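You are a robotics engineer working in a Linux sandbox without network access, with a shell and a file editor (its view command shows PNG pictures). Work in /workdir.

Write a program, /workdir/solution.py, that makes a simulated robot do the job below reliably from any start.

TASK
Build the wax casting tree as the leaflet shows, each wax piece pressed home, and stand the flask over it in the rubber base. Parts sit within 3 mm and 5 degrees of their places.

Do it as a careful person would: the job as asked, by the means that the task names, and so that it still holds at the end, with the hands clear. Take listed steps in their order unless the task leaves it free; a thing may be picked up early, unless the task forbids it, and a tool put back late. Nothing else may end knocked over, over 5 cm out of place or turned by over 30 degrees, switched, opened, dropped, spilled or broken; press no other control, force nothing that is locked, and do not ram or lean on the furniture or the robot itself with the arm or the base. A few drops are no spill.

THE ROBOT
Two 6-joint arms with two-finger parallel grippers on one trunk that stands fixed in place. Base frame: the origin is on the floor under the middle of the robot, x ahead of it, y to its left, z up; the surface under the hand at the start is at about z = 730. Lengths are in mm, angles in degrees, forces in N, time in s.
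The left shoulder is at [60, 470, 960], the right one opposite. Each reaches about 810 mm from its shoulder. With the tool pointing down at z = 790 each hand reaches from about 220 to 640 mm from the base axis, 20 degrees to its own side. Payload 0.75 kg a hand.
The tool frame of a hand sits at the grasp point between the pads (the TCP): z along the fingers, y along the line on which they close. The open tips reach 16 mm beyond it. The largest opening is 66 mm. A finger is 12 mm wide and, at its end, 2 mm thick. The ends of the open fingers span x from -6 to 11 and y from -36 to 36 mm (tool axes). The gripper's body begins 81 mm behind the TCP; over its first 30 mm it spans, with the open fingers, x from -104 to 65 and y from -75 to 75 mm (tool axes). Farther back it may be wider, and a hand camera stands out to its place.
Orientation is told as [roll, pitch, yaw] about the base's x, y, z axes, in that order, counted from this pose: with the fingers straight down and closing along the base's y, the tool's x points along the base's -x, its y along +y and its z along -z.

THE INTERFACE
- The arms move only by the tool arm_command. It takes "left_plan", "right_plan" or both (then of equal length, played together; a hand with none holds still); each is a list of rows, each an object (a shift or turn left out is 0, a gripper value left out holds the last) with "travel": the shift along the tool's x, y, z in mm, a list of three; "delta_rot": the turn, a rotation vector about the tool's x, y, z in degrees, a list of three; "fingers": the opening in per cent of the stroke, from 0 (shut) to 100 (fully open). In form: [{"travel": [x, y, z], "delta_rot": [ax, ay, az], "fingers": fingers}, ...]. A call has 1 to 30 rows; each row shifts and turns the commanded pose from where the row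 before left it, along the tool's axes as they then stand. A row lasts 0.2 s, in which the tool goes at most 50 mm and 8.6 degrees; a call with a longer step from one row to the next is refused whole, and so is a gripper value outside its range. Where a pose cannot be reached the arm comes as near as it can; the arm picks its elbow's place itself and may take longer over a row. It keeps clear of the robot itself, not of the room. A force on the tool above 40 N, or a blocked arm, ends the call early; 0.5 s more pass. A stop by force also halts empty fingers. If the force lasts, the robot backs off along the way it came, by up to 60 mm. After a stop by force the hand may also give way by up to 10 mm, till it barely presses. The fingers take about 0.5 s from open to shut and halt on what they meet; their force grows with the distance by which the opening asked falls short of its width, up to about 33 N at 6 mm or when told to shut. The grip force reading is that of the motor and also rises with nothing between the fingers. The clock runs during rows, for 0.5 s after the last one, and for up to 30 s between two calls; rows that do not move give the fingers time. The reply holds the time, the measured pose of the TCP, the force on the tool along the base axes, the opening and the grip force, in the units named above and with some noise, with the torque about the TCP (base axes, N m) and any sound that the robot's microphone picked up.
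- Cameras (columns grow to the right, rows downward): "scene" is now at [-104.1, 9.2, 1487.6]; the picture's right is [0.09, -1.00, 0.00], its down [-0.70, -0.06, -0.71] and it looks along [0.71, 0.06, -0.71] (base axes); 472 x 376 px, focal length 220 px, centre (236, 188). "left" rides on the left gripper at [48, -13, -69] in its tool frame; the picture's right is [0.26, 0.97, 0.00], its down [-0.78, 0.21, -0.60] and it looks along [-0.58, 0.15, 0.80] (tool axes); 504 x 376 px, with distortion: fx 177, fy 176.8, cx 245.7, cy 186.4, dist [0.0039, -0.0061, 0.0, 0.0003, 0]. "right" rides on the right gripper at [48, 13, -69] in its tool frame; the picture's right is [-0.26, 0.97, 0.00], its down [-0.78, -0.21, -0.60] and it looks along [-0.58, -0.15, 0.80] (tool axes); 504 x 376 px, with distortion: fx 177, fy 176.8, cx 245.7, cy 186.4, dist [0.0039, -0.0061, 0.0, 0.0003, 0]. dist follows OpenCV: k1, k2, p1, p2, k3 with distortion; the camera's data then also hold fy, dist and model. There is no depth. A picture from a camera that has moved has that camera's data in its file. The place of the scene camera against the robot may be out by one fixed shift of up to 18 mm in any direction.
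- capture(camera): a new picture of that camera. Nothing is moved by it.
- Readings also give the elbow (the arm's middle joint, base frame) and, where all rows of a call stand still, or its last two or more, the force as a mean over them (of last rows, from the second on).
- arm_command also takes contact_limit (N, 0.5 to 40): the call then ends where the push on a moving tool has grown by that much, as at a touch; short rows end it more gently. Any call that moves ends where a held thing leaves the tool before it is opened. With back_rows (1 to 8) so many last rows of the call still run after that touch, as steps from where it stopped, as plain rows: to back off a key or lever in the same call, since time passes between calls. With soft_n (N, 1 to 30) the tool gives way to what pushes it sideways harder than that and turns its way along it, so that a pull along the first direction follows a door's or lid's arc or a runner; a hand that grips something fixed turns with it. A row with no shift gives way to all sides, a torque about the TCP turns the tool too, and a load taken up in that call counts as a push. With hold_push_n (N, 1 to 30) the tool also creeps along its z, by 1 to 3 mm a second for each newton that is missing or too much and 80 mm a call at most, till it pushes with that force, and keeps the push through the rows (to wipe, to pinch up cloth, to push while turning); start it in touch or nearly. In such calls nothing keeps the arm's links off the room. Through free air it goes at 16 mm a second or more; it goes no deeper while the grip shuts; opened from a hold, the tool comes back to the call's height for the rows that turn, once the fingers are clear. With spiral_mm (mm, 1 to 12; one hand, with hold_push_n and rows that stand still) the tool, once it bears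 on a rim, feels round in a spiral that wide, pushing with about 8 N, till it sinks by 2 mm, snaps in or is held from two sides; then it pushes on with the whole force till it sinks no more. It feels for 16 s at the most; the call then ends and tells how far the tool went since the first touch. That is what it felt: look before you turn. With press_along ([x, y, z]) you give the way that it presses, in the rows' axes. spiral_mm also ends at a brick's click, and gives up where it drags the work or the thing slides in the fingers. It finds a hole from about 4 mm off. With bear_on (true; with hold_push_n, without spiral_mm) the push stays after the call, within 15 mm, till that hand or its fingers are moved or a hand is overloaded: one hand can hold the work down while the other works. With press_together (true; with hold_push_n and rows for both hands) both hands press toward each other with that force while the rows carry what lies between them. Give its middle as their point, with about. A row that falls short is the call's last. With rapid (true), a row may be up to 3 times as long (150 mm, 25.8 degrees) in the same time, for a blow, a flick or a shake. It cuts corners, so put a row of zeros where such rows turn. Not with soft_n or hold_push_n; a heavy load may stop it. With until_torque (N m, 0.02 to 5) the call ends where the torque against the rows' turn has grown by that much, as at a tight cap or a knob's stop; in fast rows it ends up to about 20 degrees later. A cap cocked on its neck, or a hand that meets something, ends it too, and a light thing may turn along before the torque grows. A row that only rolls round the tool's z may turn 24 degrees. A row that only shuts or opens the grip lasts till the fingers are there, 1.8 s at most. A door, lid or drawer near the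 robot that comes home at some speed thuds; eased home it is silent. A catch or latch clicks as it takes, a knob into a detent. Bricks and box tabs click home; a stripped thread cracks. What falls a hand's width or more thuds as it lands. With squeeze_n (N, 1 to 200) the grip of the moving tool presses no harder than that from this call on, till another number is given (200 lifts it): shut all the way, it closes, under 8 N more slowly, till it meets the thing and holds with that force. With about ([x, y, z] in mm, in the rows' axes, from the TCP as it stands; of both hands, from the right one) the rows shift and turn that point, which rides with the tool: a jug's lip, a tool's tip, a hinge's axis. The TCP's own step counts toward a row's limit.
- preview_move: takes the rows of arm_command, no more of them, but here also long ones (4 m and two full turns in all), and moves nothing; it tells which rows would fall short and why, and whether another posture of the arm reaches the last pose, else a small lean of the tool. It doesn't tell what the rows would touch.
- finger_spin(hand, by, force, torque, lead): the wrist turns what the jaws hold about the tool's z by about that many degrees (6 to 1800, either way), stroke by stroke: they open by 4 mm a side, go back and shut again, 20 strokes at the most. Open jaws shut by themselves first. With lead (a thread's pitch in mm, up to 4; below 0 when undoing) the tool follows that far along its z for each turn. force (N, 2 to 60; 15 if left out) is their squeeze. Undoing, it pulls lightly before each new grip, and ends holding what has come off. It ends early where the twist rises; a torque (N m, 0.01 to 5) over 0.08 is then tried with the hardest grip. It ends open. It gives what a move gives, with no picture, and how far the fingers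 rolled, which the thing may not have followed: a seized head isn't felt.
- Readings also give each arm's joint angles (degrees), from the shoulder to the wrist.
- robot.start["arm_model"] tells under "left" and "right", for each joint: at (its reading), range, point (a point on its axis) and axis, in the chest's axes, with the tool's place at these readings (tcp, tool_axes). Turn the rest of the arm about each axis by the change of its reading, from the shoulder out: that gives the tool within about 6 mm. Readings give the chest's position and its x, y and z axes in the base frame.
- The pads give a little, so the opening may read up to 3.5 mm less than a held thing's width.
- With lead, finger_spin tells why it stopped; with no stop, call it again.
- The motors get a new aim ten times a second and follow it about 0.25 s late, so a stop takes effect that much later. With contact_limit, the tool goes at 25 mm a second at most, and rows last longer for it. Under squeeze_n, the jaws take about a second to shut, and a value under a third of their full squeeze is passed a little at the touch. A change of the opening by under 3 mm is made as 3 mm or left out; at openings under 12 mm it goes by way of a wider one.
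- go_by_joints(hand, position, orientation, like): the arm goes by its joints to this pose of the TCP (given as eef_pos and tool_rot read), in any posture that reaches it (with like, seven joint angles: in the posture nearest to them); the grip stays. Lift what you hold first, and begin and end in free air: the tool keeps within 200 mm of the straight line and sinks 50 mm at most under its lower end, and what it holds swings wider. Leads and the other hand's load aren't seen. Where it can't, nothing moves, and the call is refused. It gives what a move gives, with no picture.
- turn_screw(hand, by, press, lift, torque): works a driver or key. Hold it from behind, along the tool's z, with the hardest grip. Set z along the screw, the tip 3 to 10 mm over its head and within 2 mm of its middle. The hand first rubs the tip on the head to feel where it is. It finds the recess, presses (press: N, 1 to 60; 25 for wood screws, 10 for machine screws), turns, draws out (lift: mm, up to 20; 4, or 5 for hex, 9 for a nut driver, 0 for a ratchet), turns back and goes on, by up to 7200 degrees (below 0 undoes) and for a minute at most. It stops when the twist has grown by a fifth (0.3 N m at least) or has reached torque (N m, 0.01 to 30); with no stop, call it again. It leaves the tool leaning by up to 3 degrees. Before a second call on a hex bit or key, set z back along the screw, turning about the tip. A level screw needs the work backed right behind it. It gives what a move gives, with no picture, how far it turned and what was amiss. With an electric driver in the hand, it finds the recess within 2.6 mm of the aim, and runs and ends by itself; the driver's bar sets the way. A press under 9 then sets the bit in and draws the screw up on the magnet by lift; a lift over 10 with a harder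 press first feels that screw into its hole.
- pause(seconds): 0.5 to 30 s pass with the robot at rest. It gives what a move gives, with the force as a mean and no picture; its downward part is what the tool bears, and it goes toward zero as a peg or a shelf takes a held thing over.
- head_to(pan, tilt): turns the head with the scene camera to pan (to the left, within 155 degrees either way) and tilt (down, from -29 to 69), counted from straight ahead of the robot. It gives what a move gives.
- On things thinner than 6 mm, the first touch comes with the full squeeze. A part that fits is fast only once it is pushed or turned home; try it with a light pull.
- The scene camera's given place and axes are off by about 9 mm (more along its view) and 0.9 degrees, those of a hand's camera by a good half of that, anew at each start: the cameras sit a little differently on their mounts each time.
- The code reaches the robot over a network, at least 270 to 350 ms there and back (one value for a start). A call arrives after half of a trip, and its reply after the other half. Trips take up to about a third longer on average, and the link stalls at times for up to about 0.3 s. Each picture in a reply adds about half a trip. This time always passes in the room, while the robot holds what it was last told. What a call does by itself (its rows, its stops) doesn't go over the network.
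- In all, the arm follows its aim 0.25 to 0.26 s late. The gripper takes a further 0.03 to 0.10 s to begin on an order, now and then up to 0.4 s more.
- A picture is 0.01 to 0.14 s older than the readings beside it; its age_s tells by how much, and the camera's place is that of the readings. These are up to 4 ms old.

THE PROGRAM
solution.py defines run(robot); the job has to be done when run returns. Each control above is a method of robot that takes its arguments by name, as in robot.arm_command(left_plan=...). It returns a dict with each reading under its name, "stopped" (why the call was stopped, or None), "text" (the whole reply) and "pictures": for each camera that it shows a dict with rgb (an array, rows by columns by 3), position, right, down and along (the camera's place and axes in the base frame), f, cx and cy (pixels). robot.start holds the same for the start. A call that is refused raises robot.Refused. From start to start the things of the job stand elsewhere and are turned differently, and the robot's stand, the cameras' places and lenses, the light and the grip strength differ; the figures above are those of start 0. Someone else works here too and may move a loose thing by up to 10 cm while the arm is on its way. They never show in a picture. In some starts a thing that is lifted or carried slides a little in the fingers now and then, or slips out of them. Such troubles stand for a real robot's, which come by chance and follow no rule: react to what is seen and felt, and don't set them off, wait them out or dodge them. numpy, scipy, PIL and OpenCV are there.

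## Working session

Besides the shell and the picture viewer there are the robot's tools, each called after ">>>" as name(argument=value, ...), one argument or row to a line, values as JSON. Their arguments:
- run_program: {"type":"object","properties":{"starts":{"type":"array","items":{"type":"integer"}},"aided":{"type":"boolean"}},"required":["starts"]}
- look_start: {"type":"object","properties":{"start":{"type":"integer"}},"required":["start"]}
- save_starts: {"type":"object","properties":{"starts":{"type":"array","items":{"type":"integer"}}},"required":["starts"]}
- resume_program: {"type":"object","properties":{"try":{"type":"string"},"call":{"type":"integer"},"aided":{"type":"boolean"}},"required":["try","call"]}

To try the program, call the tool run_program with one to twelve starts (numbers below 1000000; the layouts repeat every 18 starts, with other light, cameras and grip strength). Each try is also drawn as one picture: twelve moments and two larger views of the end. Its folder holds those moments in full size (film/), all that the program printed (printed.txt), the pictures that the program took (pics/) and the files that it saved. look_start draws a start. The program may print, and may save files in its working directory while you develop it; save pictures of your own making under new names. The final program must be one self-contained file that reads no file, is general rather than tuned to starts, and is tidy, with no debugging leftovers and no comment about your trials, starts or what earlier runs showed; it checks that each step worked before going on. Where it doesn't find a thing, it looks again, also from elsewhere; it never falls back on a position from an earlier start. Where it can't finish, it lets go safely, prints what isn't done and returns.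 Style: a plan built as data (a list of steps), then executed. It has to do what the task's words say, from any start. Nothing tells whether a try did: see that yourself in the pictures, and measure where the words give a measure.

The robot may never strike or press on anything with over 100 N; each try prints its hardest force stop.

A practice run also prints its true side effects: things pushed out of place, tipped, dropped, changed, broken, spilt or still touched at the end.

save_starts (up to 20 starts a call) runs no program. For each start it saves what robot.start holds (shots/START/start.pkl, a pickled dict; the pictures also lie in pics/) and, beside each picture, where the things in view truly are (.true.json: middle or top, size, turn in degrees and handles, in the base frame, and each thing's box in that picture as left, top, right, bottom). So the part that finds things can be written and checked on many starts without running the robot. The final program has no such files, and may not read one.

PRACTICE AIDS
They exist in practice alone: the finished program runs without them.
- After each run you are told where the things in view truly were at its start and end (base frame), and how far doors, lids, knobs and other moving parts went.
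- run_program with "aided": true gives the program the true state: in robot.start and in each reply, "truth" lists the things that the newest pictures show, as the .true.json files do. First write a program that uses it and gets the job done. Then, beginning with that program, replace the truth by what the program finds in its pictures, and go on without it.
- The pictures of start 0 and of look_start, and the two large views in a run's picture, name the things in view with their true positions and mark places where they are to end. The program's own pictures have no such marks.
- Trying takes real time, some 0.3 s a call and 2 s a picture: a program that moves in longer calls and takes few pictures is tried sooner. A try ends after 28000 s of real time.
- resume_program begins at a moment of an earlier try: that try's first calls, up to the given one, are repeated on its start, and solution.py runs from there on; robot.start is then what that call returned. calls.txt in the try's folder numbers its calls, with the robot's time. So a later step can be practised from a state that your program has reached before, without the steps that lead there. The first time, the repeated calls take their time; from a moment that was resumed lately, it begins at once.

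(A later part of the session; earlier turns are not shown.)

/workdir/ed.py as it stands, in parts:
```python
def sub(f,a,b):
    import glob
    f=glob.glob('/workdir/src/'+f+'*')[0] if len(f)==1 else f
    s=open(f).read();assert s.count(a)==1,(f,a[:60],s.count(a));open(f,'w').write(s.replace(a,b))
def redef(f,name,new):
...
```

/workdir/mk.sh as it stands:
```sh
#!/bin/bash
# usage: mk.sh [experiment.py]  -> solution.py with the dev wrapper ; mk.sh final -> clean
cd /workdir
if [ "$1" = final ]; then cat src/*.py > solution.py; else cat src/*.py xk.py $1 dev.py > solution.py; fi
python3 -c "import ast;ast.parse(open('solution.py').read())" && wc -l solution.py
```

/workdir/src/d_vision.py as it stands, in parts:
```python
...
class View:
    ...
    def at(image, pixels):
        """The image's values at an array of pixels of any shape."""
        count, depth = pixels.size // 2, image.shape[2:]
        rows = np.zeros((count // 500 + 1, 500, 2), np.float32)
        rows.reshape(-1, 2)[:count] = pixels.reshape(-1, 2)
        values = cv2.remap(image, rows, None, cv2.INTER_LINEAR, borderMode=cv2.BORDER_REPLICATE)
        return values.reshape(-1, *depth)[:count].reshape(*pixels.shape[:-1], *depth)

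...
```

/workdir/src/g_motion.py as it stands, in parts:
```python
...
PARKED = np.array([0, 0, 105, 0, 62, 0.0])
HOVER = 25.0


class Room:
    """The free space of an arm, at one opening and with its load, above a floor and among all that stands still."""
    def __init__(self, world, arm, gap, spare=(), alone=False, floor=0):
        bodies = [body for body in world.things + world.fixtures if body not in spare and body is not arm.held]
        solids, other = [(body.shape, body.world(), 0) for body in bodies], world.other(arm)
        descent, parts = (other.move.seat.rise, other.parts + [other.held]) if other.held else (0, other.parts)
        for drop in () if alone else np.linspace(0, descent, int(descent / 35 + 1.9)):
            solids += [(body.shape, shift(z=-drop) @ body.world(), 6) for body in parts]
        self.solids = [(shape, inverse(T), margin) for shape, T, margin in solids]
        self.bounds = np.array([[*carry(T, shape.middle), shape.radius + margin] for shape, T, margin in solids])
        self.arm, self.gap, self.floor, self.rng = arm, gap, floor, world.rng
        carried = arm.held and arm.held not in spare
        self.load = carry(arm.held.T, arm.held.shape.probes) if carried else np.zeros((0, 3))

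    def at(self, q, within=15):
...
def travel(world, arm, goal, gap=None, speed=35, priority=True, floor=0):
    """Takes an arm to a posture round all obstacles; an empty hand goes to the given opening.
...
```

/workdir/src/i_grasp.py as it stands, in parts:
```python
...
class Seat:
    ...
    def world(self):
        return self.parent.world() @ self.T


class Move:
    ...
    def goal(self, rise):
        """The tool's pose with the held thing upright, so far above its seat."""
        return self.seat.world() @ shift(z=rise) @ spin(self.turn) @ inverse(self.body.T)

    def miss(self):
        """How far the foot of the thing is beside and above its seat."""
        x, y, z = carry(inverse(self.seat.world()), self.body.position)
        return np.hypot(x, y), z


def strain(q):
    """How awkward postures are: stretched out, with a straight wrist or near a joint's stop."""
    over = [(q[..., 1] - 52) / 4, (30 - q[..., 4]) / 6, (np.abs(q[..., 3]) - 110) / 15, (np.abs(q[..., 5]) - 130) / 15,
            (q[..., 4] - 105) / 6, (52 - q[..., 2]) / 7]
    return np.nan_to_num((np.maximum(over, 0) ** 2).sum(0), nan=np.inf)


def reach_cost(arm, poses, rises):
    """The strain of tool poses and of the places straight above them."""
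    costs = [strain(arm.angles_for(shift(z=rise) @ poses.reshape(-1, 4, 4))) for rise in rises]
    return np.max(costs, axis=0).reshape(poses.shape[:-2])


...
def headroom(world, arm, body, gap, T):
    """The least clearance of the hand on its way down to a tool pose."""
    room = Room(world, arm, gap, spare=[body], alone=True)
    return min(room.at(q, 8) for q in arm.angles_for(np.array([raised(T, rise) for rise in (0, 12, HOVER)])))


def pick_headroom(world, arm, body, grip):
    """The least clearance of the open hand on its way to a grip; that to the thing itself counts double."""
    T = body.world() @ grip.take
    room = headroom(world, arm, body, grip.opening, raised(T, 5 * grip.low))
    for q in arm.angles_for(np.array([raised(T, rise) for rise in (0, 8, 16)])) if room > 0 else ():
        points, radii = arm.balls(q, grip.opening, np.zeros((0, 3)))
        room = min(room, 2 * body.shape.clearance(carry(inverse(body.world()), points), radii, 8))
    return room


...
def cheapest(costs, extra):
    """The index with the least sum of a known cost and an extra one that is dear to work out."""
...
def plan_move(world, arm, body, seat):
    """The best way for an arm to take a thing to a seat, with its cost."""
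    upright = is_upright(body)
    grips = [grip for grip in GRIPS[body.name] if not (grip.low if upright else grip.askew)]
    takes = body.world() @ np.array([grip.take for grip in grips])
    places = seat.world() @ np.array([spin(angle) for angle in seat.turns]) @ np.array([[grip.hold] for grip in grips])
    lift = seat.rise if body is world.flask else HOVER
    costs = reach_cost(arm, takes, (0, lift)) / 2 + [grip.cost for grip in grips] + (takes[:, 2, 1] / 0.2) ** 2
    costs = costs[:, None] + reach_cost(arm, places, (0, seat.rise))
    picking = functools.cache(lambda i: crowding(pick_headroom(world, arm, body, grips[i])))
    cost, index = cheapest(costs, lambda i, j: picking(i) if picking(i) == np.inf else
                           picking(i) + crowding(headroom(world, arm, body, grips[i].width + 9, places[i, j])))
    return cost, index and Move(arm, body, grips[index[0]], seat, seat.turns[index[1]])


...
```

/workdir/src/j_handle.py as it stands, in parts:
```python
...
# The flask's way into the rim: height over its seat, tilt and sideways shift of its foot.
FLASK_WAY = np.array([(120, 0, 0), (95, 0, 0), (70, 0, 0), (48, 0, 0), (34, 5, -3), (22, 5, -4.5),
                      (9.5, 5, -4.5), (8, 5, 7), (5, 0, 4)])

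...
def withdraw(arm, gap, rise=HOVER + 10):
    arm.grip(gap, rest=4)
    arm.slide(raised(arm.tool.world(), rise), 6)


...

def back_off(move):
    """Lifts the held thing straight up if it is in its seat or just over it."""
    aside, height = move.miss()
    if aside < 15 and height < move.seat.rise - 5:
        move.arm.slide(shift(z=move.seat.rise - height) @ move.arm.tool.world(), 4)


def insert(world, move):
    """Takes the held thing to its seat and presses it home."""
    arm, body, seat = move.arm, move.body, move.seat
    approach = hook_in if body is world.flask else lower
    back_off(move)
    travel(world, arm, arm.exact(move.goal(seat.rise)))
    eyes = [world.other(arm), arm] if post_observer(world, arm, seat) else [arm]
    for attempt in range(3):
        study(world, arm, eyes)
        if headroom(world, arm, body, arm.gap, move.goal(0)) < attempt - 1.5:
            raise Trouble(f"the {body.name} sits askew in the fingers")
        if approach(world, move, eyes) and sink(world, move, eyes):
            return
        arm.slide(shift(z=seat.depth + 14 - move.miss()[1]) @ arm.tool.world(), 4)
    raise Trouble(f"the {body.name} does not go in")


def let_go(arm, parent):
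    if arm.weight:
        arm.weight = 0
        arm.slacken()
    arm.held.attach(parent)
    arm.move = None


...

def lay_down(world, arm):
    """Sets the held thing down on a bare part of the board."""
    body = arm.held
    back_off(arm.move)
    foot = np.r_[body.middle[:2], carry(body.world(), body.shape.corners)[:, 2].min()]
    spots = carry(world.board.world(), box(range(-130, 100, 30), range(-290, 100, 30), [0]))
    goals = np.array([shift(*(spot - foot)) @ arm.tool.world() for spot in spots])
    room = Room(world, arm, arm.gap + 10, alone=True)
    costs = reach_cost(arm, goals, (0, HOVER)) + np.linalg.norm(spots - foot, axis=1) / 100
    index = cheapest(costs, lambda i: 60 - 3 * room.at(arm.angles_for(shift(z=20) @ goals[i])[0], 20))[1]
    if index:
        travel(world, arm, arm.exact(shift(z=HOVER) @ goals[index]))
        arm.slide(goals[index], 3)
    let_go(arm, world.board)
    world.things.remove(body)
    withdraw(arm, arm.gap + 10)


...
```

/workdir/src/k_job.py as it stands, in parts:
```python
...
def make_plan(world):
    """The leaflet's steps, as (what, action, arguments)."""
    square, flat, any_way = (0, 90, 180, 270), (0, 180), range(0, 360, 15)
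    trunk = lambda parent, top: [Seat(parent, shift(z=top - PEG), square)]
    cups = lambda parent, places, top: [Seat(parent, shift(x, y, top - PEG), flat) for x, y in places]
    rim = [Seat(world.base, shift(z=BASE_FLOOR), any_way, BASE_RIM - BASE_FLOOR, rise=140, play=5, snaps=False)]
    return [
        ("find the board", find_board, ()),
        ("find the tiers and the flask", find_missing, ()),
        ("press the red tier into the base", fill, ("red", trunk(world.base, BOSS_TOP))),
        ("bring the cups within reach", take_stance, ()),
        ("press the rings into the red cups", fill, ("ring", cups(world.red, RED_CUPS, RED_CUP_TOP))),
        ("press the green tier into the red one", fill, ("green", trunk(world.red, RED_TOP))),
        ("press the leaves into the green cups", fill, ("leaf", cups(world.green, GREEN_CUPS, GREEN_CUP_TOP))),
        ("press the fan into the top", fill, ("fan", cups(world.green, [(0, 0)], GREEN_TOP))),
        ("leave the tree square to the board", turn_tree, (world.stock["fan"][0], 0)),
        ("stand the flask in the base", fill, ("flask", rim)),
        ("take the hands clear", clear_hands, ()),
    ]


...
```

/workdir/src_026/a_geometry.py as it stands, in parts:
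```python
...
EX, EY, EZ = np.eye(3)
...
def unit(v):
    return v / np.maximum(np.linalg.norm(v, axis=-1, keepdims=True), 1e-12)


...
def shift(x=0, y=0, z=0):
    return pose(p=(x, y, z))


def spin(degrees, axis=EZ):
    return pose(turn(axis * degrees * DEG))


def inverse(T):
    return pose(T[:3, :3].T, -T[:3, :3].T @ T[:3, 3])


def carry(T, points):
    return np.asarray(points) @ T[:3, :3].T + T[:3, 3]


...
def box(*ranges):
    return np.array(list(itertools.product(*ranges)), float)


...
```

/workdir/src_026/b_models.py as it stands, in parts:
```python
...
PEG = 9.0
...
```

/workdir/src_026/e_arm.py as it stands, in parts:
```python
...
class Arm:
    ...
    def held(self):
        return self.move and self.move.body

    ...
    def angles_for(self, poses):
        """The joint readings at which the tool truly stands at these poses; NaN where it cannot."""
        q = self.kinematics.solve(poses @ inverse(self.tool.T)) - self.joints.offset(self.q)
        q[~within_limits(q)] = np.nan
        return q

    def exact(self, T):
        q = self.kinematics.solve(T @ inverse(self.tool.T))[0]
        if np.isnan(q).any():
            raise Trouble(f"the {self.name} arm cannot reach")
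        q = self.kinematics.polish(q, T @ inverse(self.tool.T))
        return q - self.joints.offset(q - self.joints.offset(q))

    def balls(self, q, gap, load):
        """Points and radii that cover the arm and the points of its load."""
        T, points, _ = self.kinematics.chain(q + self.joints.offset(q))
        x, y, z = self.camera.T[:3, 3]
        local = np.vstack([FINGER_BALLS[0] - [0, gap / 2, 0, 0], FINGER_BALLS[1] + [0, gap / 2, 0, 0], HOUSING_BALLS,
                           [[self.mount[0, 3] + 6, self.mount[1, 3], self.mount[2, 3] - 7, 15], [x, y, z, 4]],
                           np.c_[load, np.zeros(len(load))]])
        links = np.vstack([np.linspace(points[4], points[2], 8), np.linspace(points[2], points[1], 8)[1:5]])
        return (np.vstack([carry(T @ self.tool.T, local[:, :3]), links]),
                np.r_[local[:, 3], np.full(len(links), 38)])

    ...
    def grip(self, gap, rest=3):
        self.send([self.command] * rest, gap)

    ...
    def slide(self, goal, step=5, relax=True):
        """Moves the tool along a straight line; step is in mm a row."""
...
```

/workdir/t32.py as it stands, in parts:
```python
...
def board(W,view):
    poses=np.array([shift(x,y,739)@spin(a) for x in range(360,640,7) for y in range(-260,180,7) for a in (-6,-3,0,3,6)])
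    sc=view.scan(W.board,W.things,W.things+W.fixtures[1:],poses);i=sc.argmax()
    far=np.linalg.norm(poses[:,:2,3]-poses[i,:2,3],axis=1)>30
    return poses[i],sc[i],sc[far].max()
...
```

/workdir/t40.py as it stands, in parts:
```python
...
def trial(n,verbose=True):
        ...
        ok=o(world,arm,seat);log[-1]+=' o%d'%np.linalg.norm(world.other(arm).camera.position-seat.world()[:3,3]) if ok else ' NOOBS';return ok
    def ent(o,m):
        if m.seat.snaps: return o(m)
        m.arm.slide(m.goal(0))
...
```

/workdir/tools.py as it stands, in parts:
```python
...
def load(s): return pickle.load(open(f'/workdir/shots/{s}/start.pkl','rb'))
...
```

```bash
cd /workdir && export OMP_NUM_THREADS=1 OPENBLAS_NUM_THREADS=1 && cat ed.py && cp -r src src_031 && cat > p.py <<'E'
from ed import *
sub('i','''        """The tool's pose with the held thing upright, so far above its seat."""
        return self.seat.world() @ shift(z=rise) @ spin(self.turn) @ inverse(self.body.T)
''','''        """The tool's pose with the held thing so far above its seat.

        The thing is upright, but high up it may lean towards the arm to spare that a full stretch.
        """
        foot, hold = self.seat.world() @ shift(z=rise), spin(self.turn) @ inverse(self.body.T)
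        axis = unit(np.cross(foot[:3, 3] - self.arm.kinematics.shoulder, EZ)) @ foot[:3, :3]
        angles = np.linspace(0, np.clip((rise - PEG - HOVER) / 9, 0, 14), 8)
        poses = np.array([foot @ spin(angle, axis) @ hold for angle in angles])
        return poses[np.argmin(strain(self.arm.angles_for(poses)) + angles / 10)]
''')
sub('i','''    lift = seat.rise if body is world.flask else HOVER
    costs = reach_cost(arm, takes, (0, lift)) / 2''','''    costs = reach_cost(arm, takes, (0, HOVER)) / 2''')
sub('i','''reach_cost(arm, places, (0, seat.rise))''','''reach_cost(arm, places, (0, min(seat.rise, 80)))''')
sub('i','''arm.balls(q, grip.opening, np.zeros((0, 3)))''','''arm.balls(q, grip.opening)''')
sub('e','''    def balls(self, q, gap, load):
        """Points and radii that cover the arm and the points of its load."""''','''    def balls(self, q, gap, load=()):
        """Points and radii that cover the arm and the balls of its load."""''')
sub('e','''                           np.c_[load, np.zeros(len(load))]])''','''                           np.reshape(load, (-1, 4))])''')
sub('g','''        carried = arm.held and arm.held not in spare
        self.load = carry(arm.held.T, arm.held.shape.probes) if carried else np.zeros((0, 3))
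''','''        probes = carry(arm.held.T, arm.held.shape.probes) if arm.held and arm.held not in spare else []
        self.load = np.array([[*probe, 0 if alone else SWAY * arm.weight] for probe in probes])
''')
sub('g','''HOVER = 25.0
''','''HOVER = 25.0
SWAY = 4.0  # the room that a carried thing gets to sag and swing, for each newton of its weight
''')
sub('j','''FLASK_WAY = np.array([(120, 0, 0), (95, 0, 0), (70, 0, 0), (48, 0, 0), (34, 5, -3), (22, 5, -4.5),
                      (9.5, 5, -4.5), (8, 5, 7), (5, 0, 4)])''','''FLASK_WAY = np.array([(145, 0, 0), (120, 0, 0), (95, 0, 0), (70, 0, 0), (48, 0, 0),
                      (34, 5, -3), (22, 5, -4.5), (9.5, 5, -4.5), (8, 5, 7), (5, 0, 4)])''')
sub('k','rise=140','rise=165')
redef('j','back_off','''def back_off(move):
    """Lifts the held thing if it is in its seat or just over it."""
    aside, height = move.miss()
    if aside < 15 and height < move.seat.rise - 15:
        arm, rise = move.arm, move.seat.rise
        arm.slide(move.goal(rise) if arm.weight else shift(z=rise - height) @ arm.tool.world(), 4)
''')
redef('j','lay_down','''def lay_down(world, arm):
    """Sets the held thing down on a bare part of the board."""
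    body, move = arm.held, arm.move
    back_off(move)
    spots = carry(world.board.world(), box(range(-130, 100, 30), range(-290, 100, 30), [0]))
    goals = np.array([shift(*spot - move.seat.world()[:3, 3]) for spot in spots]) @ move.goal(0)
    room = Room(world, arm, arm.gap + 10, alone=True)
    costs = reach_cost(arm, goals, (0, HOVER)) + np.linalg.norm(spots - body.position, axis=1) / 100
    index = cheapest(costs, lambda i: 60 - 3 * room.at(arm.angles_for(shift(z=20) @ goals[i])[0], 20))[1]
    if index:
        travel(world, arm, arm.exact(shift(z=HOVER + 10) @ goals[index]))
        arm.slide(goals[index], 3)
    let_go(arm, world.board)
    world.things.remove(body)
    withdraw(arm, arm.gap + 10)
''')
sub('j','''        if headroom(world, arm, body, arm.gap, move.goal(0)) < attempt - 1.5:''','''        if headroom(world, arm, body, arm.gap, move.goal(0)) < attempt - 1.5:''')
E
python3 p.py && sed -i 's/^    def ent(o,m):/    def ent(o,m):/' t40.py && (python3 t40.py 6 0 > o1.txt 2>&1 & python3 t40.py 7 3 > o2.txt 2>&1; wait; cat o1.txt o2.txt)
```

```text
def sub(f,a,b):
    import glob
    f=glob.glob('/workdir/src/'+f+'*')[0] if len(f)==1 else f
    s=open(f).read();assert s.count(a)==1,(f,a[:60],s.count(a));open(f,'w').write(s.replace(a,b))
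def redef(f,name,new):
    "replace a top-level def/class (or method 'Class.meth') by new text"
    import glob,ast
    f=glob.glob('/workdir/src/'+f+'*')[0];s=open(f).read();body=ast.parse(s).body
    for part in name.split('.'):
        node=[n for n in body if getattr(n,'name',None)==part][0];body=node.body
    L=s.split('\n');a=min([node.lineno]+[d.lineno for d in node.decorator_list])-1;b=node.end_lineno
    if new: L[a:b]=new.strip('\n').split('\n')
    else:
        while b<len(L) and not L[b]: b+=1
        L[a:b]=[]
    open(f,'w').write('\n'.join(L))
Trying again: the leaf does not go in.
6 cpu 31 sim 987 calls 286 pics 169 Rred t45 s60 b28 o161; TURN 28; Lring t47 s59 b29 o128; Lring t42 s58 b35 o182; Lring t42 s52 b28 o114; Lring t42 s50 b28 o139; Lgreen t35 s53 b39 o118; Lleaf t42 s52 b37 o110; Lleaf t47 s54 b34 o116; Lleaf t42 s48 b36 o150; Lleaf t42 s45 b31 o134; Lleaf t42 s45 b31 o132; Lfan t42 EDGE s31 b39 RELAY o216; Lfan t42 s49 b37 o150; TURN -0; Rflask t48 s48 b28 o258
0 cpu 23 sim 738 calls 215 pics 120 Lred t35 s43 b42 o227; TURN 0; Lring t42 s45 b42 o158; Lring t42 s46 b46 o154; Lring t42 s39 b40 o128; Lring t42 s40 b43 o147; Lgreen t35 s39 b47 o150; Lleaf t42 s36 b44 o131; Lleaf t42 s42 b48 o142; Lleaf t42 s38 b49 o150; Lleaf t42 s33 b45 o138; Lfan t37 s36 b49 o170; TURN 0; Rflask t40 s45 b38 o224
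7 cpu 25 sim 882 calls 248 pics 139 Rred t35 s55 b32 o149; TURN 28; Lring t57 s65 b22 o98; Lring t52 s62 b27 o147; Lring t47 s58 b25 o98; Lring t42 s56 b31 o150; Rgreen t35 s52 b40 o139; Lleaf t52 s57 b27 o112; Lleaf t57 s59 b26 o137; Lleaf t47 s54 b32 o137; Lleaf t42 s52 b35 o132; Lfan t42 EDGE s39 b37 RELAY o244; Lfan t47 s55 b35 o136; TURN -0; Rflask t40 s44 b36 o232
3 cpu 27 sim 863 calls 249 pics 144 Rred t35 s47 b65 o145; TURN 0; Lring t42 s58 b42 o122; Lring t42 s57 b44 o137; Lring t42 s50 b35 o162; Lring t42 s49 b37 o145; Rgreen t35 s31 b41 o133; Lleaf t42 s49 b42 o139; Lleaf t42 s55 b48 o136; Lleaf t42 s48 b44 o139; Lleaf t42 s43 b39 o118; Lfan t37 s49 b50 o131; TURN 0; Rflask t20 s26 b53 o238
```

```bash
cd /workdir && ./mk.sh xt.py
```

```text
2200 solution.py
```

>>> run_program(
  starts=[24,37,43,40],
  aided=true,
)

```text
start 24: the program ran to its end; ended at 1151 s after 521 calls; force stops 0; side effects: none; picture: runs/032_start24/film.png
truly, at the start (base frame, mm): steel casting flask middle [609.0, -260.0, 809.0], turned -171.0 degrees; red wax tier middle [601.0, -111.0, 762.0], turned 17.0 degrees; green wax tier middle [442.0, 68.0, 766.0], turned 78.0 degrees; beeswax ring middle [460.0, 310.0, 762.0], turned -90.0 degrees; beeswax ring middle [460.0, 260.0, 762.0], turned -90.0 degrees; beeswax ring middle [460.0, 210.0, 762.0], turned -90.0 degrees; beeswax ring middle [460.0, 160.0, 762.0], turned -90.0 degrees; beeswax leaf middle [550.0, 310.0, 765.0], turned -90.0 degrees; beeswax leaf middle [550.0, 260.0, 765.0], turned -90.0 degrees; beeswax leaf middle [550.0, 210.0, 765.0], turned -90.0 degrees; beeswax leaf middle [550.0, 160.0, 765.0], turned -90.0 degrees; beeswax fan middle [640.0, 210.0, 764.0], turned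 -90.0 degrees; rubber sprue base middle [570.0, 20.0, 750.0], turned -90.0 degrees; casting kit board middle [550.0, 20.0, 741.0], turned -90.0 degrees
truly, at the end (base frame, mm): steel casting flask middle [609.0, -260.0, 809.0], turned -171.0 degrees; red wax tier middle [571.0, 20.0, 774.0], turned 94.0 degrees; green wax tier middle [571.0, 20.0, 814.0], turned 94.0 degrees; beeswax ring middle [598.0, 22.0, 790.0], turned -85.0 degrees; beeswax ring middle [544.0, 18.0, 790.0], turned -86.0 degrees; beeswax ring middle [569.0, 47.0, 790.0], turned -86.0 degrees; beeswax leaf middle [555.0, 1.0, 840.0], turned -87.0 degrees; beeswax leaf middle [590.0, 4.0, 840.0], turned -86.0 degrees; beeswax leaf middle [587.0, 39.0, 840.0], turned -86.0 degrees; beeswax leaf middle [552.0, 36.0, 840.0], turned -87.0 degrees; beeswax fan middle [571.0, 20.0, 852.0], turned -86.0 degrees; striped cloth middle [565.0, 513.0, 757.0], its own corners [[664.0, 561.0, 748.0], [696.0, 516.0, 744.0], [475.0, 395.0, 730.0], [469.0, 564.0, 730.0]], 29% lying open
Done: find the board.
Done: find the tiers and the flask.
  ! call 69 None ['heard: snap']
Done: press the red tier into the base.
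Done: bring the cups within reach.
  ! call 119 None ['heard: snap']
  ! call 150 None ['heard: snap']
  ! call 183 None ['heard: snap']
  ! call 220 None ['heard: snap']
Done: press the rings into the red cups.
  ! call 262 None ['heard: snap']
Done: press the green tier into the red one.
  ! call 294 None ['heard: snap']
  ! call 326 None ['heard: snap']
  ! call 360 None ['heard: snap']
  ! call 393 None ['heard: snap']
Done: press the leaves into the green cups.
  ! call 441 None ['right hand out of reach, approached as far as the arm can: row 16 (row 16: the arm would meet the other arm; short by 8.0 mm and 1.0 degrees)']
  ! call 457 None ['heard: snap']
Done: press the fan into the top.
Giving up: the tree does not turn. Not done: leave the tree square to the board; stand the flask in the base; take the hands clear.

start 37: the program ran to its end; ended at 1122 s after 506 calls; force stops 0; side effects: none; picture: runs/032_start37/film.png
truly, at the start (base frame, mm): steel casting flask middle [462.0, -238.0, 809.0], turned 41.0 degrees; red wax tier middle [290.0, -183.0, 760.0], turned 120.0 degrees; green wax tier middle [369.0, -350.0, 766.0], turned 89.0 degrees; beeswax ring middle [310.0, 210.0, 762.0], turned -90.0 degrees; beeswax ring middle [310.0, 160.0, 762.0], turned -90.0 degrees; beeswax ring middle [310.0, 110.0, 762.0], turned -90.0 degrees; beeswax ring middle [310.0, 60.0, 762.0], turned -90.0 degrees; beeswax leaf middle [400.0, 210.0, 765.0], turned -90.0 degrees; beeswax leaf middle [400.0, 160.0, 765.0], turned -90.0 degrees; beeswax leaf middle [400.0, 110.0, 765.0], turned -90.0 degrees; beeswax leaf middle [400.0, 60.0, 765.0], turned -90.0 degrees; beeswax fan middle [490.0, 110.0, 764.0], turned -90.0 degrees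; rubber sprue base middle [420.0, -80.0, 750.0], turned -90.0 degrees; casting kit board middle [400.0, -80.0, 741.0], turned -90.0 degrees; casting tree leaflet middle [681.0, -134.0, 863.0], turned -90.0 degrees; striped cloth middle [415.0, 413.0, 757.0], its own corners [[514.0, 461.0, 748.0], [546.0, 416.0, 744.0], [325.0, 295.0, 730.0], [319.0, 464.0, 730.0]], 29% lying open
truly, at the end (base frame, mm): steel casting flask middle [421.0, -81.0, 817.0], turned 122.0 degrees; red wax tier middle [421.0, -80.0, 774.0], turned 92.0 degrees; green wax tier middle [421.0, -80.0, 814.0], turned 3.0 degrees; beeswax ring middle [422.0, -107.0, 790.0], turned -86.0 degrees; beeswax ring middle [394.0, -81.0, 790.0], turned -87.0 degrees; beeswax ring middle [420.0, -53.0, 790.0], turned -86.0 degrees; beeswax leaf middle [404.0, -98.0, 840.0], turned -88.0 degrees; beeswax leaf middle [439.0, -97.0, 840.0], turned -87.0 degrees; beeswax leaf middle [438.0, -61.0, 840.0], turned -88.0 degrees; beeswax leaf middle [402.0, -63.0, 840.0], turned -88.0 degrees; beeswax fan middle [421.0, -80.0, 852.0], turned -87.0 degrees; striped cloth middle [415.0, 413.0, 757.0], its own corners [[514.0, 461.0, 748.0], [546.0, 416.0, 744.0], [325.0, 295.0, 730.0], [319.0, 464.0, 730.0]], 29% lying open; cloth box middle [350.0, 765.0, 755.0], turned -90.0 degrees; cedar lid middle [597.0, 765.0, 748.0], turned -90.0 degrees; casting tree leaflet middle [681.0, -134.0, 863.0], turned -90.0 degrees
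Done: find the board.
Done: find the tiers and the flask.
  ! call 71 None ['heard: snap']
Done: press the red tier into the base.
Done: bring the cups within reach.
  ! call 105 None ['heard: snap']
  ! call 139 None ['heard: snap']
  ! call 189 None ['heard: snap']
  ! call 224 None ['heard: snap']
Done: press the rings into the red cups.
  ! call 259 None ['heard: snap']
Done: press the green tier into the red one.
  ! call 296 None ['heard: snap']
  ! call 335 None ['heard: snap']
  ! call 378 None ['heard: snap']
  ! call 413 None ['heard: snap']
Done: press the leaves into the green cups.
  ! call 449 None ['heard: snap']
Done: press the fan into the top.
Done: leave the tree square to the board.
Done: stand the flask in the base.
Done: take the hands clear.

start 43: the program ran to its end; ended at 1923 s after 593 calls; force stops 0; side effects: none; picture: runs/032_start43/film.png
truly, at the start (base frame, mm): steel casting flask middle [567.0, -290.0, 809.0], turned -180.0 degrees; red wax tier middle [396.0, -246.0, 762.0], turned -170.0 degrees; green wax tier middle [408.0, -15.0, 766.0], turned -52.0 degrees; beeswax ring middle [460.0, 260.0, 762.0], turned -90.0 degrees; beeswax ring middle [460.0, 210.0, 762.0], turned -90.0 degrees; beeswax ring middle [460.0, 160.0, 762.0], turned -90.0 degrees; beeswax ring middle [460.0, 110.0, 762.0], turned -90.0 degrees; beeswax leaf middle [550.0, 260.0, 765.0], turned -90.0 degrees; beeswax leaf middle [550.0, 210.0, 765.0], turned -90.0 degrees; beeswax leaf middle [550.0, 160.0, 765.0], turned -90.0 degrees; beeswax fan middle [640.0, 160.0, 764.0], turned -90.0 degrees; rubber sprue base middle [570.0, -30.0, 750.0], turned -90.0 degrees; casting kit board middle [550.0, -30.0, 741.0], turned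 -90.0 degrees; striped cloth middle [565.0, 463.0, 757.0], its own corners [[664.0, 511.0, 748.0], [696.0, 466.0, 744.0], [475.0, 345.0, 730.0], [469.0, 514.0, 730.0]], 29% lying open
truly, at the end (base frame, mm): steel casting flask middle [504.0, -140.0, 783.0], turned -142.0 degrees; red wax tier middle [396.0, -246.0, 762.0], turned -170.0 degrees; green wax tier middle [408.0, -15.0, 766.0], turned -52.0 degrees; beeswax ring middle [460.0, 260.0, 762.0], turned -90.0 degrees; beeswax ring middle [460.0, 210.0, 762.0], turned -90.0 degrees; beeswax ring middle [460.0, 160.0, 762.0], turned -90.0 degrees; beeswax ring middle [460.0, 110.0, 762.0], turned -90.0 degrees; beeswax leaf middle [550.0, 260.0, 765.0], turned -90.0 degrees; beeswax leaf middle [550.0, 210.0, 765.0], turned -90.0 degrees; beeswax leaf middle [550.0, 160.0, 765.0], turned -90.0 degrees; beeswax leaf middle [550.0, 110.0, 765.0], turned -90.0 degrees; beeswax fan middle [640.0, 160.0, 764.0], turned -90.0 degrees; striped cloth middle [565.0, 463.0, 757.0], its own corners [[664.0, 511.0, 748.0], [696.0, 466.0, 744.0], [475.0, 345.0, 730.0], [469.0, 514.0, 730.0]], 29% lying open; cloth box middle [500.0, 815.0, 755.0], turned -90.0 degrees
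Done: find the board.
Done: find the tiers and the flask.
Trying again: the flask is nowhere to be seen.
Trying again: the flask is nowhere to be seen.
Trying again: the flask is nowhere to be seen.
Trying again: the flask is nowhere to be seen.
Trying again: the flask is nowhere to be seen.
Trying again: the flask is nowhere to be seen.
Trying again: the flask is nowhere to be seen.
Giving up: the flask is nowhere to be seen. Not done: press the red tier into the base; bring the cups within reach; press the rings into the red cups; press the green tier into the red one; press the leaves into the green cups; press the fan into the top; leave the tree square to the board; stand the flask in the base; take the hands clear.

start 40: the program ran to its end; ended at 1194 s after 538 calls; force stops 0; side effects: none; picture: runs/032_start40/film.png
truly, at the start (base frame, mm): steel casting flask middle [346.0, -171.0, 809.0], turned 38.0 degrees; red wax tier middle [566.0, -475.0, 762.0], turned 86.0 degrees; green wax tier middle [570.0, -324.0, 766.0], turned 179.0 degrees; beeswax ring middle [410.0, 110.0, 762.0], turned -90.0 degrees; beeswax ring middle [410.0, 60.0, 762.0], turned -90.0 degrees; beeswax ring middle [410.0, 10.0, 762.0], turned -90.0 degrees; beeswax ring middle [410.0, -40.0, 762.0], turned -90.0 degrees; beeswax leaf middle [500.0, 110.0, 765.0], turned -90.0 degrees; beeswax leaf middle [500.0, 60.0, 765.0], turned -90.0 degrees; beeswax leaf middle [500.0, 10.0, 765.0], turned -90.0 degrees; casting kit board middle [500.0, -180.0, 741.0], turned -90.0 degrees; rubber sprue base middle [520.0, -180.0, 750.0], turned -90.0 degrees; striped cloth middle [515.0, 313.0, 757.0], its own corners [[614.0, 361.0, 748.0], [646.0,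 316.0, 744.0], [425.0, 195.0, 730.0], [419.0, 364.0, 730.0]], 29% lying open; casting tree leaflet middle [776.0, -190.0, 863.0], turned -90.0 degrees
truly, at the end (base frame, mm): steel casting flask middle [520.0, -180.0, 817.0], turned -33.0 degrees; red wax tier middle [520.0, -181.0, 774.0], turned -1.0 degrees; green wax tier middle [520.0, -181.0, 814.0], turned 179.0 degrees; beeswax ring middle [519.0, -208.0, 790.0], turned -91.0 degrees; beeswax ring middle [493.0, -180.0, 790.0], turned -92.0 degrees; beeswax ring middle [520.0, -154.0, 790.0], turned -93.0 degrees; beeswax leaf middle [537.0, -199.0, 840.0], turned -91.0 degrees; beeswax leaf middle [502.0, -198.0, 840.0], turned -90.0 degrees; beeswax leaf middle [503.0, -163.0, 840.0], turned -92.0 degrees; beeswax leaf middle [538.0, -164.0, 840.0], turned -92.0 degrees; beeswax fan middle [520.0, -181.0, 852.0], turned -96.0 degrees; striped cloth middle [515.0, 313.0, 757.0], its own corners [[614.0, 361.0, 748.0], [646.0, 316.0, 744.0], [425.0, 195.0, 730.0], [419.0, 364.0, 730.0]], 29% lying open; cloth box middle [450.0, 665.0, 755.0], turned -90.0 degrees; rubber sprue base middle [520.0, -181.0, 750.0], turned -91.0 degrees; cedar lid middle [697.0, 665.0, 748.0], turned -90.0 degrees; casting kit board middle [500.0, -180.0, 741.0], turned -90.0 degrees
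Done: find the board.
Done: find the tiers and the flask.
  ! call 63 None ['heard: snap']
Done: press the red tier into the base.
Done: bring the cups within reach.
  ! call 96 None ['heard: snap']
  ! call 128 None ['heard: snap']
  ! call 167 None ['heard: snap']
  ! call 201 None ['heard: snap']
Done: press the rings into the red cups.
  ! call 232 None ['heard: snap']
Done: press the green tier into the red one.
  ! call 268 None ['heard: snap']
  ! call 301 None ['heard: snap']
  ! call 374 None ['heard: snap']
  ! call 443 None ['heard: snap']
Done: press the leaves into the green cups.
  ! call 483 None ['heard: snap']
Done: press the fan into the top.
Done: leave the tree square to the board.
Done: stand the flask in the base.
Done: take the hands clear.
```

```bash
cd /workdir && head -40 runs/032_start43/trace.txt | cut -c1-200; echo; sed -n '/step 7/,$p' runs/032_start24/trace.txt | cut -c1-220; echo; sed -n '/step 7/,/step 9/p' runs/032_start40/trace.txt | cut -c1-260
```

```text
[0 0s] === step 0 find the board cpu 2
[11 31s] === step 1 find the tiers and the flask cpu 7
[11 31s] STASH
[16 49s]  inspect flask [  -4. -264.   70.] True [  -2.8 -259.6   -0.2   -0.2   -0.4 -149.9] world [ 562.1 -285.3  811.9] sup 0.73/161
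[22 68s]  inspect green [-150.   15.   13.] True [-162.6   15.     0.8    0.     0.7 -141.9] world [405.1 -11.2 770.4] sup 0.82/277
[29 96s]  inspect red [-165. -220.   13.] True [-174.5 -216.3    1.9   -0.1    0.1   10.3] world [ 394.1 -242.1  767.5] sup 0.68/338
[29 96s] === step 2 press the red tier into the base cpu 19
[29 96s] STASH
[33 113s]  inspect flask [-115.    9.   70.] False [-134.    17.     0.     0.     0.  -134.6] world [434.5  -8.9 812.2] sup 0.11/145
[37 127s]  inspect flask [-10. -45.  70.] False [ -35.   -67.     0.     0.    -0.  -144.4] world [534.7 -93.3 812.6] sup 0.08/77
[42 147s]  inspect flask [ -52. -111.   70.] False [ -59.  -118.     0.     0.    -0.  -135.8] world [ 510.7 -144.2  812.7] sup 0.10/142
[46 161s]  inspect flask [-43.  30.  70.] False [ -59.  -118.    -0.     0.    -0.  -135.8] world [ 510.7 -144.6  812.9] sup 0.10/142
[50 173s]  inspect flask [ 23. -15.  70.] False [ -59.  -118.     0.    -0.    -0.  -135.8] world [ 511.1 -144.4  813.4] sup 0.10/142
[54 185s]  inspect flask [-130.  153.   70.] False [ -59.  -118.     0.    -0.    -0.  -135.8] world [ 511.3 -145.2  813.7] sup 0.10/142
[58 197s]  inspect flask [-169. -213.   70.] False [-170.  -235.     0.     0.     0.  -150.2] world [ 400.5 -262.1  813.6] sup 0.05/124
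[62 214s]  inspect flask [-37. 210.  70.] False [-170.  -235.    -0.    -0.     0.  -150.2] world [ 400.6 -262.6  813.8] sup 0.05/124
[66 226s]  inspect flask [122. -42.  70.] False [-170.  -235.    -0.    -0.     0.  -150.2] world [ 400.5 -262.7  814. ] sup 0.05/124
[71 244s]  inspect flask [-115.    9.   70.] False [-170.  -235.    -0.    -0.     0.  -150.2] world [ 400.6 -262.7  813.9] sup 0.05/124
[75 254s]  inspect flask [ -49. -120.   70.] False [ -47.  -124.     0.     0.     0.  -145.9] world [ 523.6 -151.7  814. ] sup 0.09/153
[79 265s]  inspect flask [ -82. -129.   70.] False [ -80.  -109.     0.     0.     0.  -134.8] world [ 490.6 -136.7  813.9] sup 0.11/174
[85 285s]  inspect flask [-25. 129.  70.] False [ -80.  -109.     0.     0.    -0.  -134.8] world [ 490. -137.  814.] sup 0.11/174
[95 320s]  inspect flask [-31.  75.  70.] False [ -80.  -109.     0.     0.    -0.  -134.8] world [ 489.8 -137.2  814.3] sup 0.11/174
[95 320s]   TROUBLE the flask is nowhere to be seen
[100 338s]  inspect flask [-115.    9.   70.] False [ -80.  -109.     0.     0.    -0.  -134.8] world [ 489.8 -137.2  814.3] sup 0.11/174
[104 349s]  inspect flask [ -10. -123.   70.] False [ -80.  -109.     0.     0.    -0.  -134.8] world [ 489.8 -137.2  814.4] sup 0.11/174
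[108 364s]  inspect flask [ -94. -153.   70.] False [ -83.  -163.     0.     0.     0.  -156.1] world [ 486.8 -191.2  814.7] sup 0.08/163
[112 376s]  inspect flask [ -73. -144.   70.] False [ -83.  -127.     0.     0.     0.  -132.4] world [ 486.9 -155.1  814.6] sup 0.13/151
[116 392s]  inspect flask [-76. 120.  70.] False [ -83.  -127.    -0.    -0.    -0.  -132.4] world [ 486.9 -155.3  814.6] sup 0.13/151
[122 412s]  inspect flask [-37.  21.  70.] False [ -83.  -127.    -0.    -0.    -0.  -132.4] world [ 486.3 -155.7  815. ] sup 0.13/151
[126 425s]  inspect flask [-25.  57.  70.] False [ -83.  -127.    -0.    -0.    -0.  -132.4] world [ 486.2 -155.7  815.1] sup 0.13/151
[130 436s]  inspect flask [-28. 264.  70.] False [ -83.  -127.    -0.    -0.    -0.  -132.4] world [ 486.2 -155.8  815.2] sup 0.13/151
[135 454s]  inspect flask [-115.    9.   70.] False [-140.    26.     0.     0.     0.  -124.4] world [429.4  -2.8 814.4] sup 0.11/163
[139 466s]  inspect flask [-52. -99.  70.] False [ -74.   -88.     0.     0.     0.  -140.6] world [ 495.3 -116.8  815.1] sup 0.16/156
[143 480s]  inspect flask [-172.  -45.   70.] False [ -74.   -88.    -0.    -0.     0.  -140.6] world [ 495.2 -116.9  815.1] sup 0.16/156
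[149 499s]  inspect flask [-187.   -9.   70.] False [ -74.   -88.    -0.    -0.     0.  -140.6] world [ 495.2 -116.8  815. ] sup 0.16/156
[153 513s]  inspect flask [-31. -15.  70.] False [ -74.   -88.     0.    -0.     0.  -140.6] world [ 495.2 -116.9  815. ] sup 0.16/156
[157 525s]  inspect flask [-22. 243.  70.] False [ -74.   -88.    -0.    -0.     0.  -140.6] world [ 495.1 -116.9  815.2] sup 0.16/156
[161 536s]  inspect flask [-133. -186.   70.] False [ -74.   -88.     0.    -0.     0.  -140.6] world [ 495.2 -116.9  815.2] sup 0.16/156
[165 547s]  inspect flask [ -4. -57.  70.] False [ -74.   -88.     0.    -0.     0.  -140.6] world [ 495.4 -116.8  815.2] sup 0.16/156
[165 547s]   TROUBLE the flask is nowhere to be seen

[397 870s] === step 7 press the fan into the top cpu 94
[397 870s] PICK left fan at [ 70.  190.    5.4] tilt 42 askew 0 to [-110.  240.    5.] relay EDGE  cpu 96
[399 880s]   confirm fan sup 0.84/93 moved [-0.1  0.  -0.  -0.  -0.  -0. ]
[401 883s]   confirm fan sup 0.87/116 moved [-0. -0.  0.  0.  0.  0.]
[403 887s]   confirm fan sup 0.81/121 moved [-0. -0.  0. -0. -0.  0.]
[409 897s]  shut: off [ 0.4 -0.8 -0.2  0.1 -0.2 -0.5] gap 19.8 F [-13.   8.   4.]
[411 901s]   study 1 sup 0.85/108 f0.64 at [ 152.2 -107.9   25.8    0.6   -1.4  -19.8] sd [1.04 0.28 0.48] slip [-0.7  0.1  0.5  1.1 -1.4 -0. ]
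[411 901s]  held: gap 19.8 slip [-0.7  0.1  0.5  1.1 -1.4 -0. ] F [ 5. -3. -1.]
[413 911s]   observer True [-110. -179.   55.] own [-87. -12. 104.]
[415 911s]   study 11 sup 0.71/107 f0.72 at [ 3.1  0.  38.8 -0.2 -0.4  0.3] sd [0.4  0.29 0.26] slip [ 0.2  0.1  0.2  1.5 -1.7  0.2]
[418 915s]   study 11 sup 0.73/112 f0.80 at [-0.8  0.2 18.2  0.3 -0.2 -0.1] sd [0.34 0.24 0.21] slip [ 0.6  0.1 -0.1  1.5 -1.6  0.2]
[421 922s]   lower True (-0.5 -0.4|14.1|4) (-0.1 0.4|9.9|5) (0.5 0.7|8.5|6)
[423 929s]   enter None 4~: (-1.3 -0.8|3.5|2) 4~: (1.3 0.8|0.2|7) []
[426 931s]   study 11 sup 0.84/94 f0.97 at [ 0.1 -0.1  0.7  0.5  1.2  0.1] sd [0.47 0.26 0.22] slip [ 0.5 -0.   0.2  1.6 -0.5  0.2]
[429 938s]   confirm fan sup 0.89/110 moved [ 0.2  0.3  0.6 -0.  -0.  -0.1]
[429 938s]  released fan at [ 0.2  0.3  0.6 -0.  -0.  -0. ] sup 0.89/110 base [-0.2  0.3  0.1 -0.   0.  25.2]
[429 938s] STASH
[429 938s] PICK left fan at [-109.9  240.3    5.6] tilt 42 askew 0 to [ 0.   0.  44.5]    cpu 100
[432 950s]   confirm fan sup 0.73/132 moved [-0.2  0.  -0.1  0.1  0.3  1.2]
[434 954s]   confirm fan sup 0.86/131 moved [-0.   0.  -0.1  0.   0.   0.3]
[436 958s]   confirm fan sup 0.91/123 moved [-0.1  0.  -0.2 -0.   0.2  0.2]
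[437 961s]  shut: off [ 0.4  0.3 -0.2 -0.   0.1  0.1] gap 3.6 F [ 1. -1.  0.]
[439 964s]   study 1 sup 0.74/64 f0.61 at [  3.7 262.7 -61.2  -2.4   0.7  -3.7] sd [0.72 1.59 0.76] slip [ 0.4 -0.1 -0.2 -0.4 -2.4 -0. ]
[439 964s]  held: gap 3.5 slip [ 0.4 -0.1 -0.2 -0.4 -2.4 -0. ] F [-4.  1.  1.]
[443 985s]   observer True [-119.  -40.   37.] own [-11.  89.  93.]
[445 985s]   study 11 sup 0.95/61 f0.96 at [ 1.1  1.9 27.6  3.2 -0.3 -0.4] sd [0.18 0.16 0.14] slip [ 1.1 -0.   0.1 -0.3 -0.1 -0.1]
[448 990s]   study 11 sup 0.93/60 f0.89 at [ 1.5  1.3 14.4  0.3  0.4  0.3] sd [0.17 0.16 0.12] slip [ 1.3 -0.1  0.2 -0.5 -0.1  0. ]
[451 996s]   lower True (0.3 -0.5|13.2|-2) (-0.3 -0.0|10.4|-1) (-0.3 -0.3|7.9|-1)
[452 1000s]   enter None 4~: (0.6 -0.1|1.1|8) []
[455 1001s]   study 11 sup 0.95/47 f0.94 at [ 0.2 -0.4  1.   0.3 -0.4 -0.3] sd [0.22 0.31 0.13] slip [ 1.   0.  -0.2 -0.2  0.2 -0.1]
[457 1007s]   push 8: (0.2 -0.2|0.6|8) 12: (0.6 -0.0|-0.5|15) ['snap']
[461 1014s]   confirm fan sup 0.94/138 moved [-0.1  0.1  0.   0.  -0.1  1.9]
[461 1014s]  released fan at [-0.2 -0.1  0.1  0.  -0.1  2.2] sup 0.94/138 base [-0.2  0.1  0.1 -0.   0.  24.9]
[461 1014s] STASH
[461 1014s] === step 8 leave the tree square to the board cpu 108
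[461 1014s] STASH
[463 1018s]   confirm fan sup 0.94/134 moved [-0.   0.1 -0.1 -0.4  0.   0.4]
[465 1022s]   confirm fan sup 0.90/129 moved [ 0.1  0.   0.  -0.1 -0.   0.2]
[467 1026s]   confirm fan sup 0.93/115 moved [ 0.1 -0.  -0.  -0.1  0.1  0.1]
[473 1037s]  shut: off [-0.  -0.2  0.2  0.3  0.6 -0. ] gap 3.6 F [-10.   6.   0.]
[478 1048s]   confirm base sup 0.90/11 moved [-0.4 -0.9 -0.  -0.   0.   7. ]
[480 1052s]   confirm fan sup 0.91/131 moved [-0.1 -0.  -0.1  0.1 -0.1  0.5]
[482 1056s]   confirm fan sup 0.90/128 moved [ 0.1 -0.1 -0.1 -0.  -0.1  0. ]
[484 1060s]   confirm fan sup 0.90/117 moved [ 0.1 -0.  -0.  -0.   0.  -0. ]
[486 1065s]  shut: off [-0.2 -0.4 -0.  -0.2  0.  -0.2] gap 3.7 F [ 2. -1. -0.]
[491 1077s]   confirm base sup 1.00/10 moved [-0.1  0.4 -0.   0.   0.   6.7]
[493 1081s]   confirm fan sup 0.91/139 moved [ 0.   0.1 -0.  -0.  -0.1  0.3]
[495 1085s]   confirm fan sup 0.89/126 moved [-0.1  0.   0.  -0.1 -0.  -0. ]
[497 1089s]   confirm fan sup 0.85/111 moved [ 0.  -0.1 -0.  -0.1  0.1 -0. ]
[499 1094s]  shut: off [-0.5  0.6 -0.4 -0.1 -0.2 -0.1] gap 3.6 F [-19.  11.   2.]
[504 1106s]   confirm base sup 0.83/11 moved [ 1.2  0.1 -0.  -0.   0.   5.1]
[506 1109s]   confirm fan sup 0.91/141 moved [ 0.   0.1 -0.  -0.1 -0.1  0.2]
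[508 1114s]   confirm fan sup 0.89/127 moved [ 0.  -0.  -0.  -0.1 -0.   0. ]
[510 1118s]   confirm fan sup 0.80/109 moved [ 0.  -0.   0.  -0.1  0.  -0. ]
[514 1126s]  shut: off [-0.1 -0.  -0.3 -0.4 -0.3  0.1] gap 3.7 F [-3.  3.  2.]
[519 1138s]   confirm base sup 0.91/11 moved [ 0.5 -0.3  0.   0.   0.   4.2]
[519 1138s]   TROUBLE the tree does not turn

[447 987s] === step 7 press the fan into the top cpu 100
[447 987s] PICK right fan at [ 69.8 190.2   5.5] tilt 47 askew -25 to [ 0.   0.  44.5]    cpu 103
[451 1004s]   confirm fan sup 0.86/94 moved [ 0.  0. -0.  0. -0. -0.]
[453 1007s]   confirm fan sup 0.88/103 moved [ 0.   0.  -0.1  0.   0.   0. ]
[455 1010s]   confirm fan sup 0.90/113 moved [ 0.  0. -0.  0.  0. -0.]
[459 1017s]  shut: off [-0.6  0.5  0.1  0.3  0.2  0. ] gap 3.7 F [ 8.  6. -0.]
[461 1021s]   study 1 sup 0.97/70 f0.96 at [ 65.4 193.3 -67.9   2.3  -0.8 -23.7] sd [0.65 1.7  0.7 ] slip [-0.2 -0.  -1.1 -0.2 -3.2 -0. ]
[461 1021s]  held: gap 3.7 slip [-0.2 -0.  -1.1 -0.2 -3.2 -0. ] F [-10.  -7.  -1.]
[463 1034s]   observer True [-113.   74.  107.] own [-21. -98.  99.]
[465 1034s]   study 11 sup 0.95/63 f1.00 at [-3.   1.8 37.2  0.2  0.6 -0.4] sd [0.2  0.33 0.16] slip [-1.2  0.  -0.7  0.3 -2.6 -0.4]
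[468 1038s]   study 11 sup 0.92/63 f0.87 at [-1.5  1.4 18.7  0.8  0.  -0.3] sd [0.2  0.44 0.15] slip [-1.3  0.  -0.8  0.3 -3.  -0.6]
[477 1053s]   lower True (-0.8 -1.0|14.9|1) (-0.1 -0.8|12.0|4) (-0.2 1.1|9.7|3) (0.7 0.9|10.4|1) (-0.0 0.7|10.2|-1) (0.5 0.8|9.5|4) (0.5 0.3|10.3|-0) (0.3 0.1|9.2|4) (0.2 0.2|8.6|3)
[478 1056s]   enter None 4~: (0.2 -0.5|1.6|2) []
[481 1058s]   study 11 sup 0.80/51 f0.72 at [-0.3  0.7  1.7  0.9 -0.4 -0.1] sd [0.26 0.98 0.23] slip [-1.8  0.1 -1.   0.2 -4.8 -0.8]
[483 1063s]   push 8: (0.2 -0.5|0.6|9) 12: (0.7 -0.7|-0.4|15) ['snap']
[487 1070s]   confirm fan sup 0.78/136 moved [-0.   0.2  0.1 -0.1  0.2 -2. ]
[487 1070s]  released fan at [-0.1  0.1  0.1 -0.1  0.2 -2. ] sup 0.78/136 base [-0.3 -0.9 -0.1 -0.1  0.  -2.4]
[487 1070s] STASH
[487 1070s] === step 8 leave the tree square to the board cpu 108
[487 1070s] STASH
[487 1070s] === step 9 stand the flask in the base cpu 108
```

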